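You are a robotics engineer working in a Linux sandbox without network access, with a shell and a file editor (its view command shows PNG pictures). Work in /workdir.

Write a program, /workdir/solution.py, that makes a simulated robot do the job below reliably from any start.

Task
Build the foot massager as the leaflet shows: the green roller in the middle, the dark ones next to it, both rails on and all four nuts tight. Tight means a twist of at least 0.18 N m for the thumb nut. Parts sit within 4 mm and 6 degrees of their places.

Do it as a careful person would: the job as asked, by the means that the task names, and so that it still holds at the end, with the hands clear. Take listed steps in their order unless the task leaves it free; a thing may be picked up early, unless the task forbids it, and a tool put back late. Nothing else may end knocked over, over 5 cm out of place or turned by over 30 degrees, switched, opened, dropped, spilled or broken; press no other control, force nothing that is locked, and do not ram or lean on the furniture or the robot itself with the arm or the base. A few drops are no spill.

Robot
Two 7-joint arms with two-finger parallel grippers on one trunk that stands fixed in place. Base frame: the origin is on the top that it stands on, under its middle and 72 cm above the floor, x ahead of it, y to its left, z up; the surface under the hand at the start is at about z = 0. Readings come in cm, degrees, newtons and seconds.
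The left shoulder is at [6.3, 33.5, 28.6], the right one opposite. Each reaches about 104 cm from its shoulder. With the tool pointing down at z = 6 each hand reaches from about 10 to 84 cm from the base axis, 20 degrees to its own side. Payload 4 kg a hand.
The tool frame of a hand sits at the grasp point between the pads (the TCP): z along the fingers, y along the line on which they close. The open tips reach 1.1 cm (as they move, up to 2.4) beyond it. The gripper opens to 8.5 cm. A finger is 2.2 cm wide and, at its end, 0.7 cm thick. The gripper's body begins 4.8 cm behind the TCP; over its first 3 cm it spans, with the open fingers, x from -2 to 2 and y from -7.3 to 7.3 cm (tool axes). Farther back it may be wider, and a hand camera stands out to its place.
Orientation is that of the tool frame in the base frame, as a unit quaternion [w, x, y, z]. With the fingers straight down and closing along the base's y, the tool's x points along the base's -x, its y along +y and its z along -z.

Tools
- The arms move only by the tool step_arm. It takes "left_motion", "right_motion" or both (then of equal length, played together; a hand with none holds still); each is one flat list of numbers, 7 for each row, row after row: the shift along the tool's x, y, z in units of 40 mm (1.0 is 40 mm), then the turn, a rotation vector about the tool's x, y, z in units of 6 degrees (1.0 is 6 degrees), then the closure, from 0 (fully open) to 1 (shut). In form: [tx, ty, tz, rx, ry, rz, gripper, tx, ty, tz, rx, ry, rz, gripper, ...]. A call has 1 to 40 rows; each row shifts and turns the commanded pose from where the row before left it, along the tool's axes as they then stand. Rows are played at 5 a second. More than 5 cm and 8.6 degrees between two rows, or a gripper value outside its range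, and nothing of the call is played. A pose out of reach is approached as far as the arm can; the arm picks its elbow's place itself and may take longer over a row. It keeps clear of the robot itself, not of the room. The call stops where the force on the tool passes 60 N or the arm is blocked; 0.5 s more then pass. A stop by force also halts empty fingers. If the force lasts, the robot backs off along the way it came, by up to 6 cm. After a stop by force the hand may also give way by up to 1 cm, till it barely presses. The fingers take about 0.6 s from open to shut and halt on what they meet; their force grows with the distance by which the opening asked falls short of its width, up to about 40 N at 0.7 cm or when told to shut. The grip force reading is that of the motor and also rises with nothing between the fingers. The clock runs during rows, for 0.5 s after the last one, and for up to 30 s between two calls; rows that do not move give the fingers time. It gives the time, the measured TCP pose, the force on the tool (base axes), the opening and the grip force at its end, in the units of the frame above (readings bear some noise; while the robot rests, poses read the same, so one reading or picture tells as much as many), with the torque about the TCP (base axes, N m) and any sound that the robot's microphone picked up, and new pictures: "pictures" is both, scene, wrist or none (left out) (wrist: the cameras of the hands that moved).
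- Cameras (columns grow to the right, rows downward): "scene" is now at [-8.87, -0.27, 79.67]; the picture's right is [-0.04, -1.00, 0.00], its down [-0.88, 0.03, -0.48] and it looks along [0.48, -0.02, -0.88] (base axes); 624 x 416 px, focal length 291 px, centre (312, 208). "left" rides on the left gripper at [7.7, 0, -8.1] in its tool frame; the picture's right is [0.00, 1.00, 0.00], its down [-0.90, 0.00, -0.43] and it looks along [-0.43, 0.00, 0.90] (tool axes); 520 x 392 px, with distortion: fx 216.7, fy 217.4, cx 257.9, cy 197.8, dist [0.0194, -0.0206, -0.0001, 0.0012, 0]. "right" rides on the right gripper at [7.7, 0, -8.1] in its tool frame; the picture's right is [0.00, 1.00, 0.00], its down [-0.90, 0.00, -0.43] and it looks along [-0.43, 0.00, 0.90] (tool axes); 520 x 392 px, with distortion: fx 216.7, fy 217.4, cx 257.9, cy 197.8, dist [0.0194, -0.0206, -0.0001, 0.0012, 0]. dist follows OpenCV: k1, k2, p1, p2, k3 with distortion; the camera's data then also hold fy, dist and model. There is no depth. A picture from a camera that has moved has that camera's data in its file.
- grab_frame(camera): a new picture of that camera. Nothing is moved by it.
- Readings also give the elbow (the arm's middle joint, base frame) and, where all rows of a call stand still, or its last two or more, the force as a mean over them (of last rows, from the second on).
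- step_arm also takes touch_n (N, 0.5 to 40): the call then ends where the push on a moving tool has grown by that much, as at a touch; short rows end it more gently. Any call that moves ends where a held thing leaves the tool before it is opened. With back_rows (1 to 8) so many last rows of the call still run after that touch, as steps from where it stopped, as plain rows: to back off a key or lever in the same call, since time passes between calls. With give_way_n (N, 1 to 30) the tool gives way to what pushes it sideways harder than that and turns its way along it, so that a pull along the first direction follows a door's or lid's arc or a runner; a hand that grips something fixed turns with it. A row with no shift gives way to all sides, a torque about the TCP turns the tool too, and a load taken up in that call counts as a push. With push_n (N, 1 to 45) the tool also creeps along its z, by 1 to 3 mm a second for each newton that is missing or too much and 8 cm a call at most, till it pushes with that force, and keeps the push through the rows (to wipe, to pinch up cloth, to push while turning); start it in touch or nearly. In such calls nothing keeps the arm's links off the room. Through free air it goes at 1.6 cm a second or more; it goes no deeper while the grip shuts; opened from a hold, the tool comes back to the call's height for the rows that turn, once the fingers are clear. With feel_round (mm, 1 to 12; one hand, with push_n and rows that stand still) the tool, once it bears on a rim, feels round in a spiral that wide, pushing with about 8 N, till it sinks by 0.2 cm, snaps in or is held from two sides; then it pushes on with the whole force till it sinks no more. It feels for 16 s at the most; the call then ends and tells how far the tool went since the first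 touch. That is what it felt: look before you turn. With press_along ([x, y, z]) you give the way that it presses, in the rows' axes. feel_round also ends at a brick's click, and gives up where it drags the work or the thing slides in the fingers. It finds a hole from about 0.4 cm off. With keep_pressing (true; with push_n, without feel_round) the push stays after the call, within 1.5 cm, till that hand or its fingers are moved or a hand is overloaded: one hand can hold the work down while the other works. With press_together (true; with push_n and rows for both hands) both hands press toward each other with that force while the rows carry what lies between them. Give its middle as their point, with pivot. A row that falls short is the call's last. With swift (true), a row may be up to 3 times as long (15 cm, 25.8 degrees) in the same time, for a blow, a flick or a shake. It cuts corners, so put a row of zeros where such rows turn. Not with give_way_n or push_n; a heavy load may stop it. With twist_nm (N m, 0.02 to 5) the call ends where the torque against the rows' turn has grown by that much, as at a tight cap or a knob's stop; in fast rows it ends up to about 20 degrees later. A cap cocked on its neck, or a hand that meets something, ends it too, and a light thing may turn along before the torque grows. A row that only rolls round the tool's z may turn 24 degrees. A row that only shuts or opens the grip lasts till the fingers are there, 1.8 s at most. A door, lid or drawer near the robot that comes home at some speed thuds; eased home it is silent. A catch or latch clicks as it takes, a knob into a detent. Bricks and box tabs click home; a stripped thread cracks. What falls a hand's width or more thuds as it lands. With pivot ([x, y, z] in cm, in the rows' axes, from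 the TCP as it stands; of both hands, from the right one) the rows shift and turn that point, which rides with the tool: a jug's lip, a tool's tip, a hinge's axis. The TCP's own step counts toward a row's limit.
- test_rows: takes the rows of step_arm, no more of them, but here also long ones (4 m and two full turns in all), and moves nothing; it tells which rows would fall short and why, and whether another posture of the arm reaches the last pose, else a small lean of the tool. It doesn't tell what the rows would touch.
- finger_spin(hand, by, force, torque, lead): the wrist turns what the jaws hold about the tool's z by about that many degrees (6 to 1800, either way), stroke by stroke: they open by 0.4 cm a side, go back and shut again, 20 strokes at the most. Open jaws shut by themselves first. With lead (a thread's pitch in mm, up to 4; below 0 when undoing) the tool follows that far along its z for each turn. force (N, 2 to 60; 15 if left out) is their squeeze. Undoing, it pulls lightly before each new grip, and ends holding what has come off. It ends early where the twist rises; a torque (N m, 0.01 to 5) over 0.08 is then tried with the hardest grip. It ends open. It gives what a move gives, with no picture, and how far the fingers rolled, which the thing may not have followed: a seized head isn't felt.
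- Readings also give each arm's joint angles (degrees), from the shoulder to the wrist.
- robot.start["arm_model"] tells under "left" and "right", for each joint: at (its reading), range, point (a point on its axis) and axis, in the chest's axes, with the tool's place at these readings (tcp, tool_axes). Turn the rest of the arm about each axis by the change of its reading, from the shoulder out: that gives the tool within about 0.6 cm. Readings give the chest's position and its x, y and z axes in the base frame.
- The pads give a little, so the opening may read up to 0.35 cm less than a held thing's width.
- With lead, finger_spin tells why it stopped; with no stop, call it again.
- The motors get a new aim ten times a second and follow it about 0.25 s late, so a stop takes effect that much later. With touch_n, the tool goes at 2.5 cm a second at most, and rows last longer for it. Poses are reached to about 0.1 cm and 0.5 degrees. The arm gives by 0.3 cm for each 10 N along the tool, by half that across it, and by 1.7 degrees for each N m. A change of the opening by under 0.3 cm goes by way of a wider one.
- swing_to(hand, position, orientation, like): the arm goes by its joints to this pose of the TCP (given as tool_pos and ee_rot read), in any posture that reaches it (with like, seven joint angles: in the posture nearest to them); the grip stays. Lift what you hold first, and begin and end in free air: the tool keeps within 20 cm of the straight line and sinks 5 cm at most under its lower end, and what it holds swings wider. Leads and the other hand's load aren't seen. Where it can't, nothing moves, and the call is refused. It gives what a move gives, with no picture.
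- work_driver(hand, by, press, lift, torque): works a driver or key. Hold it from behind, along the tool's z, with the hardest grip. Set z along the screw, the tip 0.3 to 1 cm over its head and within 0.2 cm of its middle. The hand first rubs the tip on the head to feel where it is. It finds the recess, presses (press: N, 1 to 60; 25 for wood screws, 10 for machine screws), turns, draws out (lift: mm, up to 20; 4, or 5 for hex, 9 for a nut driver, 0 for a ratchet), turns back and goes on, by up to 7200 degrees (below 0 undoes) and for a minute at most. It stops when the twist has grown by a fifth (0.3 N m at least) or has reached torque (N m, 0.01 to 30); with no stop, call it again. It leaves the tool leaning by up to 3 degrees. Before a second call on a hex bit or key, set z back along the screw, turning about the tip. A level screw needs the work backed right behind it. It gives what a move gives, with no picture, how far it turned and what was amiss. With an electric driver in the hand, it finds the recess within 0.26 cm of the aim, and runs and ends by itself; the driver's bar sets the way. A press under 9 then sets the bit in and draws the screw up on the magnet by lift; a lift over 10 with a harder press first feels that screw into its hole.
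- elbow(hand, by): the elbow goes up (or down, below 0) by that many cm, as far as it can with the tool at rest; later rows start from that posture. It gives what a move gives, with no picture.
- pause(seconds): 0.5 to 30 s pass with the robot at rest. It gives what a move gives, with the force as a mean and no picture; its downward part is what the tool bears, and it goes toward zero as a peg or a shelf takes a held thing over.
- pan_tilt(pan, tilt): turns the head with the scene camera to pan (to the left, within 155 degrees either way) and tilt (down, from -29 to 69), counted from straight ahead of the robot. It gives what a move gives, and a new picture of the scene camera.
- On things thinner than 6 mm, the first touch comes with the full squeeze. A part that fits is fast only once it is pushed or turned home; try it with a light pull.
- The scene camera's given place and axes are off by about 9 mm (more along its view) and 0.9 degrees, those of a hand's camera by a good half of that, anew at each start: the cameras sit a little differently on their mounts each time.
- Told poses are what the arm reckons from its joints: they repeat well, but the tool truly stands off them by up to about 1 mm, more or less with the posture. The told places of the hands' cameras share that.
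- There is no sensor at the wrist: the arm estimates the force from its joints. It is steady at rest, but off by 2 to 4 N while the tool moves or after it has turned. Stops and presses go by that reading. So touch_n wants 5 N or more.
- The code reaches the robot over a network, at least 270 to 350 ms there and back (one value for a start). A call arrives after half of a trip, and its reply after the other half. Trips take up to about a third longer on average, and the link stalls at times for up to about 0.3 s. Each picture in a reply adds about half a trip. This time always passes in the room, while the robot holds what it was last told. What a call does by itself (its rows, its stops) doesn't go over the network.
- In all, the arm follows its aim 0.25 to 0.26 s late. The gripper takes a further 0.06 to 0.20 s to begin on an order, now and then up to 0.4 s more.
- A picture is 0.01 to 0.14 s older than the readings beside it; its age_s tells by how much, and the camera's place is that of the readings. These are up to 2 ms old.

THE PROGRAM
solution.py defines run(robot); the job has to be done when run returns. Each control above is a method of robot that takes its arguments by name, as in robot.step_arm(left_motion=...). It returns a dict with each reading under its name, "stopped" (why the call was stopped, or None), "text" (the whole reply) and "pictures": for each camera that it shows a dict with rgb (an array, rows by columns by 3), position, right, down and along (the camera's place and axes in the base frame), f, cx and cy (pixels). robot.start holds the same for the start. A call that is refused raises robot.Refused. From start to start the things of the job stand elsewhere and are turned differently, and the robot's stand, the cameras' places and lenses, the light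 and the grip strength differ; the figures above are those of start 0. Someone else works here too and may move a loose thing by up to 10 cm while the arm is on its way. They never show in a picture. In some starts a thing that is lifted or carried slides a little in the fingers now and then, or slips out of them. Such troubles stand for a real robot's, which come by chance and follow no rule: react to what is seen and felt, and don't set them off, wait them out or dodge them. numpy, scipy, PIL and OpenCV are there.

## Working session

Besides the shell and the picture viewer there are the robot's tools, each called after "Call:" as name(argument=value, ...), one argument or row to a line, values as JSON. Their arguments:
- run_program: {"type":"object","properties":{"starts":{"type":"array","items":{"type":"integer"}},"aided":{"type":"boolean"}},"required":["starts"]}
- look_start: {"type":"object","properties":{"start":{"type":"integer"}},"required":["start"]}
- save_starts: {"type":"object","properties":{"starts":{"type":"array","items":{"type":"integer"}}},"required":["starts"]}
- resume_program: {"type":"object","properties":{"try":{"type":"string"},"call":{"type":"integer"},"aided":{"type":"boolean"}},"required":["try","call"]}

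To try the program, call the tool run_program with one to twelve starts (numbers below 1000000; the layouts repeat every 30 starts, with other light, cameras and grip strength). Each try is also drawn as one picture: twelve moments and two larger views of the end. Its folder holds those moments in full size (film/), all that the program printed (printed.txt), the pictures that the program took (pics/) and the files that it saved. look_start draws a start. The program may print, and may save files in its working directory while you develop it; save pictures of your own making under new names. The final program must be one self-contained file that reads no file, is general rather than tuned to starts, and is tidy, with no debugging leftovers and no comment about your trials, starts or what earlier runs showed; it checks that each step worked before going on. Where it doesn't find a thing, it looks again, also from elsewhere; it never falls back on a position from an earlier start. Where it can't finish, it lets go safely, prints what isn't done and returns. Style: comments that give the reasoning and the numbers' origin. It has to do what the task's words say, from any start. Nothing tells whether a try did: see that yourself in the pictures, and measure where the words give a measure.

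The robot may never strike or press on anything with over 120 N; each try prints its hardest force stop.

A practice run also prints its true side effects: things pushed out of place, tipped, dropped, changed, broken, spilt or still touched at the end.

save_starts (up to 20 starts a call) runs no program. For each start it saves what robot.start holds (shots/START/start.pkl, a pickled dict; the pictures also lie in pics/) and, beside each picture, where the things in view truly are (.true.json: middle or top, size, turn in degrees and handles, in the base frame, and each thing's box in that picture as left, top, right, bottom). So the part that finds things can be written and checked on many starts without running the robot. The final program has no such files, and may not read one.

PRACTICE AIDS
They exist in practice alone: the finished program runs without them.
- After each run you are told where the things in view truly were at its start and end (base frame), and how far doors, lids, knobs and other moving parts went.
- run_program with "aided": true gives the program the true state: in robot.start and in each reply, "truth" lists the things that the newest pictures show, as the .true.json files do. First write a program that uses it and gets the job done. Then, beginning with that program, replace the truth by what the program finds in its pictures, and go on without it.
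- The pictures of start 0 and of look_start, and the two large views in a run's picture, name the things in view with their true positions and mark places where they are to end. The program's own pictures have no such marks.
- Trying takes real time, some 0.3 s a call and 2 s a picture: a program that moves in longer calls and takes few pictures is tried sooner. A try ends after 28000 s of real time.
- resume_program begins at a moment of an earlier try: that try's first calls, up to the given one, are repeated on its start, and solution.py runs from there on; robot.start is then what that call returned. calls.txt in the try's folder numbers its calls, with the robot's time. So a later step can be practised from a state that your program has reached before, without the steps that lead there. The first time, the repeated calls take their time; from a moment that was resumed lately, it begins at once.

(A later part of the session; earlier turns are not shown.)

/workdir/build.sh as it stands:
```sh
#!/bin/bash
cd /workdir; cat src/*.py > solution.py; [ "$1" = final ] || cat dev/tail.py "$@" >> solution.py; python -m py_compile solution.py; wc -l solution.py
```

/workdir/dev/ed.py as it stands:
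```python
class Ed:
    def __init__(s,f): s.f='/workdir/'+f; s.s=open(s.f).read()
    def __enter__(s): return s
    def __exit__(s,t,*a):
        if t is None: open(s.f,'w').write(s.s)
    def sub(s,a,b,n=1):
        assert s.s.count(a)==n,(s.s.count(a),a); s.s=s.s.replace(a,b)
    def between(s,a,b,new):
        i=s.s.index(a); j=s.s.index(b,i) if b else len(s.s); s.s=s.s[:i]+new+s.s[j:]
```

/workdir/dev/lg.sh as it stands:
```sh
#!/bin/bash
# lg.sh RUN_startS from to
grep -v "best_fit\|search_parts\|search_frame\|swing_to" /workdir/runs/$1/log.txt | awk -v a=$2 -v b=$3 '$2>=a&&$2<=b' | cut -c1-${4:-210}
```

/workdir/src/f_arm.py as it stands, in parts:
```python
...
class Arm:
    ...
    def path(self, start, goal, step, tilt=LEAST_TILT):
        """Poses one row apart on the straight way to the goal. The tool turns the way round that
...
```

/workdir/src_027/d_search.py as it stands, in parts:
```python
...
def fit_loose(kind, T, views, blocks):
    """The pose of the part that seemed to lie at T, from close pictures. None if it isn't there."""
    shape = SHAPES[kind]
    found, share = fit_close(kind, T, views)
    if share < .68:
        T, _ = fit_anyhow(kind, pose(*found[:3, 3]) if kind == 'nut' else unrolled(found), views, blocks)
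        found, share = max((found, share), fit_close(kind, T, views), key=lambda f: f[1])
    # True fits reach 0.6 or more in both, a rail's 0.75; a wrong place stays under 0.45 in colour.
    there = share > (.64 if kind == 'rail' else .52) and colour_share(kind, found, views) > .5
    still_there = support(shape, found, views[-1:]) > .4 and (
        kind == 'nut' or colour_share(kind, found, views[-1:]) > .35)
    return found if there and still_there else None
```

```bash
cd /workdir; for d in runs/0[123]*_start*; do if [ -f $d/log.txt ] && grep -q "INJECT nut" $d/log.txt; then echo "$(basename $d) nutdrops=$(grep -c 'INJECT nut' $d/log.txt) built=$(grep -c 'is built' $d/log.txt) $(grep -A3 'INJECT nut' $d/log.txt | grep FELL | sed 's/.*FELL//' | cut -c1-24 | tr '\n' ' ')"; fi; done
```

```text
021_start72 nutdrops=2 built=1  <25.09 -11.62 10.88 f10  <23.48 -3.82 10.87 f9.6 
021_start73 nutdrops=1 built=1  <37.83 0.04 11.14 f-7.0 
021_start78 nutdrops=1 built=1  <24.76 4.21 10.86 f-1.3 
021_start80 nutdrops=2 built=1  <35.84 3.84 10.99 f0.0   <25.39 -22.44 10.96 f-1 
023_start121 nutdrops=2 built=1  <35.50 -3.84 10.86 f1.7  <36.44 -3.76 11.47 f1.9 
023_start123 nutdrops=1 built=0  <28.25 -6.68 11.56 f11. 
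023_start127 nutdrops=2 built=1  <40.04 -4.14 11.62 f1.0  <40.49 -3.89 11.81 f0.8 
023_start131 nutdrops=2 built=0  <21.05 22.96 11.01 f74.  <33.58 6.48 11.65 f25.8 
023_start139 nutdrops=1 built=0  <26.31 4.84 11.70 f-21. 
023_start69 nutdrops=2 built=0  <32.51 -3.98 11.41 f-33  <28.23 9.93 11.41 f38.6 
023_start74 nutdrops=2 built=1  <35.60 -6.26 11.24 f-35  <30.99 -2.57 11.48 f17. 
025_start129 nutdrops=2 built=1  <21.07 8.79 11.31 f35.2  <37.49 16.01 10.89 f-0. 
025_start130 nutdrops=2 built=1  <35.26 0.63 11.80 f-12.  <33.39 -7.13 10.88 f-12 
025_start147 nutdrops=2 built=0  <18.61 -4.94 11.64 f-0.  <20.05 -7.80 11.17 f-1. 
025_start153 nutdrops=2 built=1  <34.41 4.66 11.58 f8.1   <33.79 6.96 11.91 f-48. 
025_start161 nutdrops=1 built=0  <37.05 -0.51 11.71 f25. 
025_start169 nutdrops=2 built=1  <26.33 5.43 10.95 f-21.  <26.76 5.24 11.54 f-21. 
028_start121 nutdrops=2 built=1  <36.71 16.19 11.00 f1.8  <35.84 16.17 11.38 f-17 
028_start123 nutdrops=1 built=1  <35.09 -0.61 11.72 f7.7 
028_start139 nutdrops=1 built=0  <37.72 6.52 11.49 f-16. 
028_start181 nutdrops=2 built=1  <22.33 3.67 11.20 f1.7   <20.55 3.43 10.84 f1.5  
028_start197 nutdrops=2 built=1  <22.82 22.23 11.02 f66.  <20.63 16.15 11.31 f-1. 
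030_start121 nutdrops=2 built=1  <35.35 -3.76 10.81 f1.9  <36.62 16.34 10.94 f2.4 
030_start123 nutdrops=1 built=1  <19.88 2.35 11.56 f8.3  
030_start139 nutdrops=1 built=1  <37.49 6.35 11.47 f-16. 
030_start183 nutdrops=2 built=1  <33.74 16.37 11.66 f8.0  <34.98 -3.36 10.96 f8.0 
030_start197 nutdrops=2 built=1  <37.51 15.94 11.67 f0.0  <22.93 -25.54 11.13 f-1 
```

```bash
cd /workdir; for r in 017_start11 027_start181 027_start183 027_start209 019_start49; do echo "== $r"; grep -B7 "slipped" runs/$r/log.txt | grep -v best_fit | cut -c1-230; done
```

```text
== 017_start11
 148  348.3   plan [ nut [[-1 -1] [-1 1] [1 -1] [1 1]] [left right]] -> [3.07 right <26.24 -34.62 3.35 f-0.0 l13> <0.44 0.00 2.06 f0.0 l12> 4.05] 
 148  348.3   plan [ nut [[-1 -1] [-1 1] [1 -1] [1 1]] [left right]] -> [2.17 right <21.24 23.20 3.57 f75.0 l0> <0.00 0.00 2.10 f0.0 l0> 4.05] 
 151  362.5   fit_loose [nut [v49 v50]] -> <21.07 23.01 1.42 h0.0 s0.0> TRUE [21.0, 23.0, 1.4] y-90.0 t0
 151  362.5   plan [ nut [[-1 -1] [-1 1] [1 -1] [1 1]] [right]] -> [2.13 right <21.07 23.01 3.53 f75.0 l0> <0.00 0.00 2.10 f0.0 l0> 4.05] 
 153  367.1   feel [ right] -> 0.00 <21.07 23.01 3.53 f75.0 l0> at <21.00 23.02 3.52 f75.3 l0>
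 154  368.3   set_fingers [ right 0] -> None 2.53
 155  369.9  PRINT Trying again: the nut slipped out of the fingers.
== 027_start181
 141  384.3   plan [ rail [-1] [right]] -> 3.1 right <38.63 -41.33 3.72 f67.1 l3> grip[2.8 0.  2.3 0.  0.  0. ] w2.9 gap0.43 
 142  394.2   fit_loose [rail [v42 v43 v44 v45]] -> <37.59 -44.03 1.50 h67.1 s3.3> 
 142  394.2   plan [ rail [-1] [right]] -> 3.1 right <38.62 -41.34 3.72 f67.1 l3> grip[2.8 0.  2.3 0.  0.  0. ] w2.9 gap0.43 
 144  403.5   feel [ right] -> 0.00 <38.62 -41.34 3.72 f67.1 l3> at <38.60 -41.26 3.73 f66.9 l3>
 145  404.9   set_fingers [ right 0] -> None 2.0
 146  406.6  PRINT Trying again: the rail slipped out of the fingers.
--
 176  530.4   > skirt_frame [ left [-1 -1]] real 972 cpu 130
 176  530.4   > gauge_nut [ left [-1 -1]] real 972 cpu 130
 177  535.2    see_load [ left v61] -> None in tool [-0.01  0.1   2.01 -0.06 47.48 -0.12] 
 177  535.2    fit_frame [ [v61] [0.25 0.25 0.06 0.15 0.15 0.60]] -> [<27.95 -0.19 -0.02 h-88.0 s0.1> 0.85] 
 179  539.0    feel [ left 0.25] -> 1.02 <21.90 3.60 7.13 f1.9 l47> at <21.90 3.57 8.15 f1.8 l48>
 179  539.0    height_over [ left] -> 0.22 
 180  540.6  PRINT Trying again: the nut slipped out of the fingers.
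== 027_start183
 276 1220.1   fit_loose [nut [v76 v77]] -> <21.04 30.97 1.33 h-0.0 s0.0> 
 276 1220.1   plan [ nut [[-1 -1]] [left]] -> 4.8 left <21.87 30.75 3.25 f-15.0 l24> grip[ 0.9  0.   1.9 -0.  24.   0. ] w4.0 gap0.51 
 278 1225.1   feel [ left] -> 0.00 <21.87 30.75 3.25 f-15.0 l24> at <21.82 30.72 3.23 f-15.0 l24>
 279 1226.5   set_fingers [ left 0] -> None 2.52
 280 1228.1   > skirt_frame [ left [-1 -1]] real 2332 cpu 115
 281 1230.6    CALL step_arm {'pictures': 'none'} stopped in row 8 (left hand): the held thing left the tool; the commanded pose is now the measured one {'stopped in row 8 (left hand)': 'the held thing left the tool; the commanded
 281 1230.6  PRINT Trying again: the nut slipped out of the fingers.
== 027_start209
  55  179.5   plan [ toothed [-2 2] [left right]] -> 0.7 left <34.86 33.27 4.12 f0.1 l0> grip[0.  0.  1.4 0.  0.  0. ] w4.8 gap1.68 
  55  179.5   plan [ toothed [-2 2] [left right]] -> 1.0 right <35.06 -16.87 4.15 f0.5 l0> grip[0.  0.  1.4 0.  0.  0. ] w4.8 gap0.84 
  57  185.8   fit_loose [toothed [v22 v23]] -> <35.00 33.19 2.95 h-0.1 s0.6> 
  57  185.8   plan [ toothed [-2 2] [left]] -> 0.7 left <34.98 33.19 4.38 f-0.1 l1> grip[0.  0.  1.4 0.  0.  0. ] w4.8 gap1.93 
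  59  192.3   feel [ left] -> 0.00 <34.98 33.19 4.38 f-0.1 l1> at <34.95 33.16 4.32 f-0.1 l1>
  60  194.4   set_fingers [ left 0] -> None 3.43
  61  196.1  PRINT Trying again: the toothed slipped out of the fingers.
== 019_start49
 136  348.5   plan [ rail [-1] [right]] -> [8.92 right <44.10 -47.32 2.73 f-1.7 l14> <2.96 0.00 2.33 f0.0 l4> 2.90] 
 137  355.0   fit_loose [rail [v43 v44 v45]] -> <41.18 -46.67 0.46 h177.8 s1.6> TRUE [41.2, -46.8, 0.5] y178.0 t0
 137  355.0   plan [ rail [-1] [right]] -> [8.94 right <44.11 -47.33 2.73 f-1.7 l14> <2.96 0.00 2.33 f0.0 l4> 2.90] 
 139  364.1   feel [ right] -> 0.00 <44.11 -47.33 2.73 f-1.7 l14> at <44.03 -47.38 2.81 f-1.5 l14>
 140  365.4   set_fingers [ right 0] -> None 2.09
 142  373.1   CALL step_arm {'pictures': 'wrist'} stopped in row 24 (right hand): the held thing left the tool; the commanded pose is now the measured one {'stopped in row 24 (right hand)': 'the held thing left the tool; the comma
 142  373.1  PRINT Trying again: the rail slipped out of the fingers.
```

```bash
cd /workdir; dev/lg.sh 030_start181 440 640 200 | grep -v "best_fit\|fit_frame" | tail -62; cat layouts.txt | cut -c1-260 | head -40
```

```text
 180  512.0   plan [ nut [[-1 1] [1 -1] [1 1]] [left right]] -> 5.1 left <21.85 30.81 3.38 f-15.0 l24> grip[ 0.9  0.   1.9 -0.  24.   0. ] w4.0 gap0.63 
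 180  512.0   plan [ nut [[-1 1] [1 -1] [1 1]] [left right]] -> 4.7 right <20.43 -36.62 3.36 f-45.5 l23> grip[ 0.9  0.   1.9 -0.  24.   0. ] w4.0 gap0.54 
 183  526.5   fit_loose [nut [v62 v63]] -> <20.94 22.93 1.41 h0.0 s0.0> TRUE [21.0, 23.0, 1.4] y-90.0 t0
 183  526.5   plan [ nut [[-1 1] [1 -1] [1 1]] [right]] -> 2.4 right <20.94 22.93 3.51 f75.0 l0> grip[0.  0.  2.1 0.  0.  0. ] w4.0 gap0.99 
 185  531.8   feel [ right] -> 0.00 <20.94 22.93 3.51 f75.0 l0> at <20.92 22.91 3.46 f75.3 l0>
 186  533.2   set_fingers [ right 0] -> None 2.48
 187  534.8   > skirt_frame [ right [1 1]] real 616 cpu 119
 188  539.0   > gauge_nut [ right [1 1]] real 620 cpu 119
 189  542.3    see_load [ right v64] -> None in tool [ 0.07  0.01  2.09  0.18  0.84 -0.2 ] TRUE [35.6, -3.8, 8.7] y-163.0 t0
 191  546.3    feel [ right 0.25] -> 0.81 <35.56 -3.85 7.87 f1.4 l1> at <35.55 -3.85 8.68 f1.6 l1>
 191  546.3    height_over [ right] -> 0.01 
 193  549.4   see_load [ right v65] -> None in tool [ 0.07  0.06  2.1   0.2   1.29 -0.2 ] TRUE [35.7, -8.4, 8.8] y-163.0 t1
 195  553.1   feel [ right 0.25] -> 0.49 <35.74 -8.27 8.79 f1.5 l1> at <35.77 -8.23 9.28 f1.6 l1>
 195  553.1   height_over [ right] -> 0.59 
 195  553.1   height_over [ right] -> 0.59 
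 196  554.4   set_fingers [ right 3.60] -> None 3.65
 197  556.0  STATE
 197  556.0  > straighten [ left] real 641 cpu 120
 199  561.4  quick tighten
 199  561.4  STATE
 199  561.4  > mount_nut [] real 644 cpu 120
 199  561.4   plan [ nut [[-1 1] [1 -1]] [left right]] -> 5.1 left <21.85 30.81 3.38 f-15.0 l24> grip[ 0.9  0.   1.9 -0.  24.   0. ] w4.0 gap0.63 
 199  561.4   plan [ nut [[-1 1] [1 -1]] [left right]] -> 4.7 right <20.43 -36.62 3.36 f-45.5 l23> grip[ 0.9  0.   1.9 -0.  24.   0. ] w4.0 gap0.54 
 201  567.9   fit_loose [nut [v66 v67]] -> <19.88 -36.06 1.40 h0.0 s0.0> TRUE [19.9, -36.0, 1.4] y-16.0 t0
 201  567.9   plan [ nut [[-1 1] [1 -1]] [right]] -> 4.8 right <20.48 -36.66 3.32 f-45.0 l24> grip[ 0.9  0.   1.9 -0.  24.   0. ] w4.0 gap0.58 
 203  572.5   feel [ right] -> 0.00 <20.48 -36.66 3.32 f-45.0 l24> at <20.43 -36.64 3.31 f-45.2 l24>
 204  573.9   set_fingers [ right 0] -> None 2.4
 205  575.6   > skirt_frame [ right [1 -1]] real 659 cpu 123
 205  575.6   > gauge_nut [ right [1 -1]] real 659 cpu 123
 206  579.9    see_load [ right v68] -> None in tool [-0.06 -0.01  2.15  0.01 25.65 -0.21] TRUE [20.6, -4.3, 8.8] y24.0 t0
 208  583.8    feel [ right 0.25] -> 0.87 <21.76 -4.24 7.68 f1.5 l26> at <21.76 -4.20 8.55 f1.8 l26>
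 208  583.8    height_over [ right] -> 0.07 
 210  586.9   see_load [ right v69] -> None in tool [-0.09  0.02  2.25  0.02 27.06 -0.21] TRUE [20.9, -8.8, 8.8] y23.0 t2
 212  590.9   feel [ right 0.25] -> 0.49 <22.04 -8.68 8.63 f1.5 l27> at <21.97 -8.72 9.11 f1.5 l27>
 212  590.9   height_over [ right] -> 0.58 
 212  590.9   height_over [ right] -> 0.58 
 213  592.1   set_fingers [ right 3.60] -> None 3.65
 214  593.7  STATE
 214  593.7  quick tighten
 214  593.7  STATE
 214  593.7  > mount_nut [] real 683 cpu 124
 214  593.7   plan [ nut [[-1 1]] [left right]] -> 5.1 left <21.85 30.81 3.38 f-15.0 l24> grip[ 0.9  0.   1.9 -0.  24.   0. ] w4.0 gap0.63 
 217  603.5   fit_loose [nut [v70 v71]] -> <21.09 30.97 1.46 h-0.0 s0.0> TRUE [21.0, 31.0, 1.4] y-90.0 t0
 217  603.5   plan [ nut [[-1 1]] [left]] -> 4.9 left <21.81 30.78 3.75 f-15.0 l18> grip[ 0.7  0.   2.3 -0.  18.   0. ] w4.0 gap1.02 
 219  608.7   feel [ left] -> 0.00 <21.81 30.78 3.75 f-15.0 l18> at <21.83 30.83 3.66 f-15.0 l18>
 220  610.1   set_fingers [ left 0] -> None 2.48
 221  611.8   > skirt_frame [ left [-1 1]] real 699 cpu 126
 221  611.8   > gauge_nut [ left [-1 1]] real 699 cpu 126
 222  616.1    see_load [ left v72] -> None in tool [-0.01  0.04  2.33 -0.23 18.83  0.  ] TRUE [35.3, 4.1, 8.7] y-79.0 t1
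 224  620.0    feel [ left 0.25] -> 0.92 <36.12 3.86 7.99 f-13.3 l19> at <36.17 3.90 8.91 f-13.2 l19>
 224  620.0    height_over [ left] -> 0.12 
 226  623.9   see_load [ left v73] -> None in tool [-0.18  0.05  2.52 -0.23 19.77 -0.  ] TRUE [35.1, 8.6, 8.9] y-95.0 t2
 228  627.7   feel [ left 0.25] -> 0.50 <36.12 8.00 8.99 f-28.3 l20> at <36.04 8.05 9.48 f-28.3 l20>
 228  627.7   height_over [ left] -> 0.59 
 228  627.7   height_over [ left] -> 0.59 
 229  628.9   set_fingers [ left 3.60] -> None 3.65
 230  630.5  STATE
 230  630.5  quick tighten
 230  630.5  > clear_up [] real 722 cpu 127
 231  631.7   set_fingers [ left 4.65] -> None 4.65
 233  636.7  PRINT The foot massager is built.
 233  636.7  END real 727 cpu 127
== 0 [46.34, 42.27, 30.06] [45.37, -7.61, 27.97] [-2.2, 61.3] [-0.02, -0.01, 28.57] 290.8 216.7
    massager frame [36.3, 3.3, 3.5] [27.0, 16.6, 6.9] -86.0 0 [0.0, 6.9]
    ribbed roller  [40.0, 39.4, 2.9] [3.4, 16.2, 3.4] -90.0 0 [1.2, 4.6]
    toothed roller [40.0, 33.2, 2.9] [3.4, 16.2, 3.4] -90.0 0 [1.2, 4.6]
    ribbed roller  [40.0, 27.0, 2.9] [3.4, 16.2, 3.4] -90.0 0 [1.2, 4.6]
    cover rail     [36.0, 46.5, 2.2] [27.0, 2.0, 0.9] 0.0 0 [1.7, 2.6]
    toothed roller [40.0, -17.0, 2.9] [3.4, 16.2, 3.4] -90.0 0 [1.2, 4.6]
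    jade roller    [40.0, -23.2, 2.9] [3.4, 16.2, 3.4] -90.0 0 [1.2, 4.6]
    cover rail     [34.5, -40.5, 1.5] [27.0, 2.0, 0.9] -22.0 5 [0.0, 3.0]
    thumb nut      [26.0, 28.0, 1.4] [2.6, 2.6, 1.8] -90.0 0 [0.5, 2.3]
    thumb nut      [26.0, 36.0, 1.4] [2.6, 2.6, 1.8] -90.0 0 [0.5, 2.3]
    thumb nut      [26.0, -18.0, 1.4] [2.6, 2.6, 1.8] -90.0 0 [0.5, 2.3]
    thumb nut      [26.8, -23.6, 1.4] [2.6, 2.6, 1.8] -131.0 0 [0.5, 2.3]
    foot massager  [60.9, 5.0, 13.3] [42.0, 19.3, 26.5] -90.0 0 [0.0, 26.5]
== 1 [53.0, 32.59, 28.52] [36.21, -10.16, 35.54] [0.1, 58.2] [-0.02, -0.0, 28.58] 267.1 216.7
    massager frame [28.1, -0.1, 3.5] [27.0, 16.6, 6.9] -88.0 0 [0.0, 6.9]
    ribbed roller  [35.0, 34.4, 2.9] [3.4, 16.2, 3.4] -90.0 0 [1.2, 4.6]
    toothed roller [35.0, 28.2, 2.9] [3.4, 16.2, 3.4] -90.0 0 [1.2, 4.6]
    ribbed roller  [35.0, 22.0, 2.9] [3.4, 16.2, 3.4] -90.0 0 [1.2, 4.6]
    cover rail     [31.0, 41.5, 2.2] [27.0, 2.0, 0.9] 0.0 0 [1.7, 2.6]
    toothed roller [35.0, -22.0, 2.9] [3.4, 16.2, 3.4] -90.0 0 [1.2, 4.6]
    jade roller    [35.0, -28.2, 2.9] [3.4, 16.2, 3.4] -90.0 0 [1.2, 4.6]
    cover rail     [37.6, -44.0, 1.5] [27.0, 2.0, 0.9] -113.0 3 [0.5, 2.6]
    thumb nut      [21.0, 23.0, 1.4] [2.6, 2.6, 1.8] -90.0 0 [0.5, 2.3]
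    thumb nut      [21.0, 31.0, 1.4] [2.6, 2.6, 1.8] -90.0 0 [0.5, 2.3]
    thumb nut      [19.6, -16.8, 1.1] [2.6, 2.6, 1.8] 124.0 52 [-0.8, 3.0]
    thumb nut      [19.9, -36.0, 1.4] [2.6, 2.6, 1.8] -16.0 0 [0.5, 2.3]
== 2 [44.22, 12.6, 24.94] [44.86, -30.66, 29.52] [-8.7, 59.2] [0.0, -0.01, 28.56] 247.7 216.7
    massager frame [28.5, -10.0, 3.5] [27.0, 16.6, 6.9] -90.0 0 [0.0, 6.9]
    ribbed roller  [35.0, 24.4, 2.9] [3.4, 16.2, 3.4] -90.0 0 [1.2, 4.6]
    toothed roller [35.0, 18.2, 2.9] [3.4, 16.2, 3.4] -90.0 0 [1.2, 4.6]
    ribbed roller  [35.0, 12.0, 2.9] [3.4, 16.2, 3.4] -90.0 0 [1.2, 4.6]
    cover rail     [31.0, 31.5, 2.2] [27.0, 2.0, 0.9] 0.0 0 [1.7, 2.6]
    toothed roller [35.0, -32.0, 2.9] [3.4, 16.2, 3.4] -90.0 0 [1.2, 4.6]
    jade roller    [43.9, -42.4, 2.7] [3.4, 16.2, 3.4] -45.0 8 [0.2, 5.2]
    cover rail     [31.0, -51.5, 2.2] [27.0, 2.0, 0.9] 0.0 0 [1.7, 2.6]
    thumb nut      [21.0, 13.0, 1.4] [2.6, 2.6, 1.8] -90.0 0 [0.5, 2.3]
    thumb nut      [21.0, 21.0, 1.4] [2.6, 2.6, 1.8] -90.0 0 [0.5, 2.3]
    thumb nut      [24.8, -26.8, 0.9] [2.6, 2.6, 1.8] -72.0 0 [0.0, 1.8]
    thumb nut      [24.3, -44.3, 1.4] [2.6, 2.6, 1.8] -176.0 0 [0.5, 2.3]
```

```bash
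cd /workdir; head -5 runs/027_start184/calls.txt | cut -c1-300; grep -c leant runs/027_start184/*.txt; grep -h leant runs/027_start18[14]/log.txt | cut -c1-600 | head -5; python - <<'EOF'
import sys; sys.path.insert(0,'dev')
from ed import Ed
with Ed('src/d_search.py') as e:
    e.sub("""    # True fits reach 0.6 or more in both, a rail's 0.75; a wrong place stays under 0.45 in colour.
""","""    # Over half of it must match in outline and in colour; a rail's straight edges match more by chance.
""")
EOF
./build.sh; awk 'length>120' src/*.py | head
```

```text
1 6.1 s step_arm
2 16.5 s step_arm
3 20.2 s step_arm
4 22.2 s step_arm
5 25.7 s step_arm
runs/027_start184/calls.txt:0
runs/027_start184/joints.txt:0
runs/027_start184/log.txt:2
runs/027_start184/printed.txt:0
 290 1383.0   CALL step_arm {'pictures': 'none'} stopped in row 2 (left hand): the arm was blocked; the commanded pose is now the measured one {'the left forearm leant on something, up to 21 N': '', 'stops so far': 1, 'stopped in row 2 (left hand)': 'the arm was blocked; the commanded pose is now the measured one'} [42.74, -0.14, 7.56] [7.9, 64.5, -62.0, 78.6, 41.8, 75.6, 110.8] 4.0
 291 1384.2    CALL step_arm {'pictures': 'none'} None {'the left forearm leant on something, up to 5 N': '', 'stops so far': 1} [42.64, -0.09, 7.5] [7.8, 64.5, -62.0, 78.8, 41.8, 75.5, 110.9] 5.0
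 292 1386.0   CALL step_arm {'pictures': 'none'} stopped in row 5 (left hand): the arm was blocked (forearm on something outside); the commanded pose is now the measured one {'the left forearm leant on something, up to 53 N': '', 'hardest press of base, trunk or arm so far': '39 N', 'stops so far': 2, 'stopped in row 5 (left hand)': 'the arm was blocked (forearm on something outside); the commanded pose is now the measured one'} [42.74, -0.05, 10.94] [8.3, 62.4, -63.1, 75.4, 39.2, 80.9, 113.1] 5.0
 293 1387.4   CALL step_arm {'pictures': 'none'} stopped in row 3 (left hand): the arm was blocked; the commanded pose is now the measured one {'the left forearm leant on something, up to 30 N': '', 'hardest press of base, trunk or arm so far': '39 N', 'stops so far': 3, 'stopped in row 3 (left hand)': 'the arm was blocked; the commanded pose is now the measured one'} [42.8, 0.15, 16.9] [8.0, 57.7, -65.1, 72.2, 36.0, 86.7, 114.1] 5.0
 294 1389.6   CALL swing_to {'hand': 'left', 'position': [42.00831958986452, 46.49676544637541, 28.0], 'orientation': [6.030208312509489e-17, 0.9848077530122081, 0.17364817766693036, 1.0632884247878858e-17], 'like': [-20.0, 10.0, 0.0, 103.0, 0.0, 67.0, 0.0]} stopped (left hand): the arm was blocked; the commanded pose is now the measured one {'the left forearm leant on something, up to 41 N': '', 'hardest press of base, trunk or arm so far': '39 N', 'stops so far': 4, 'stopped (left hand)': 'the arm was blocked; the commanded pose is now the measured one'} [43.35, 3.39, 17.08] [6.6, 53.5, -59.
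1779 solution.py
```

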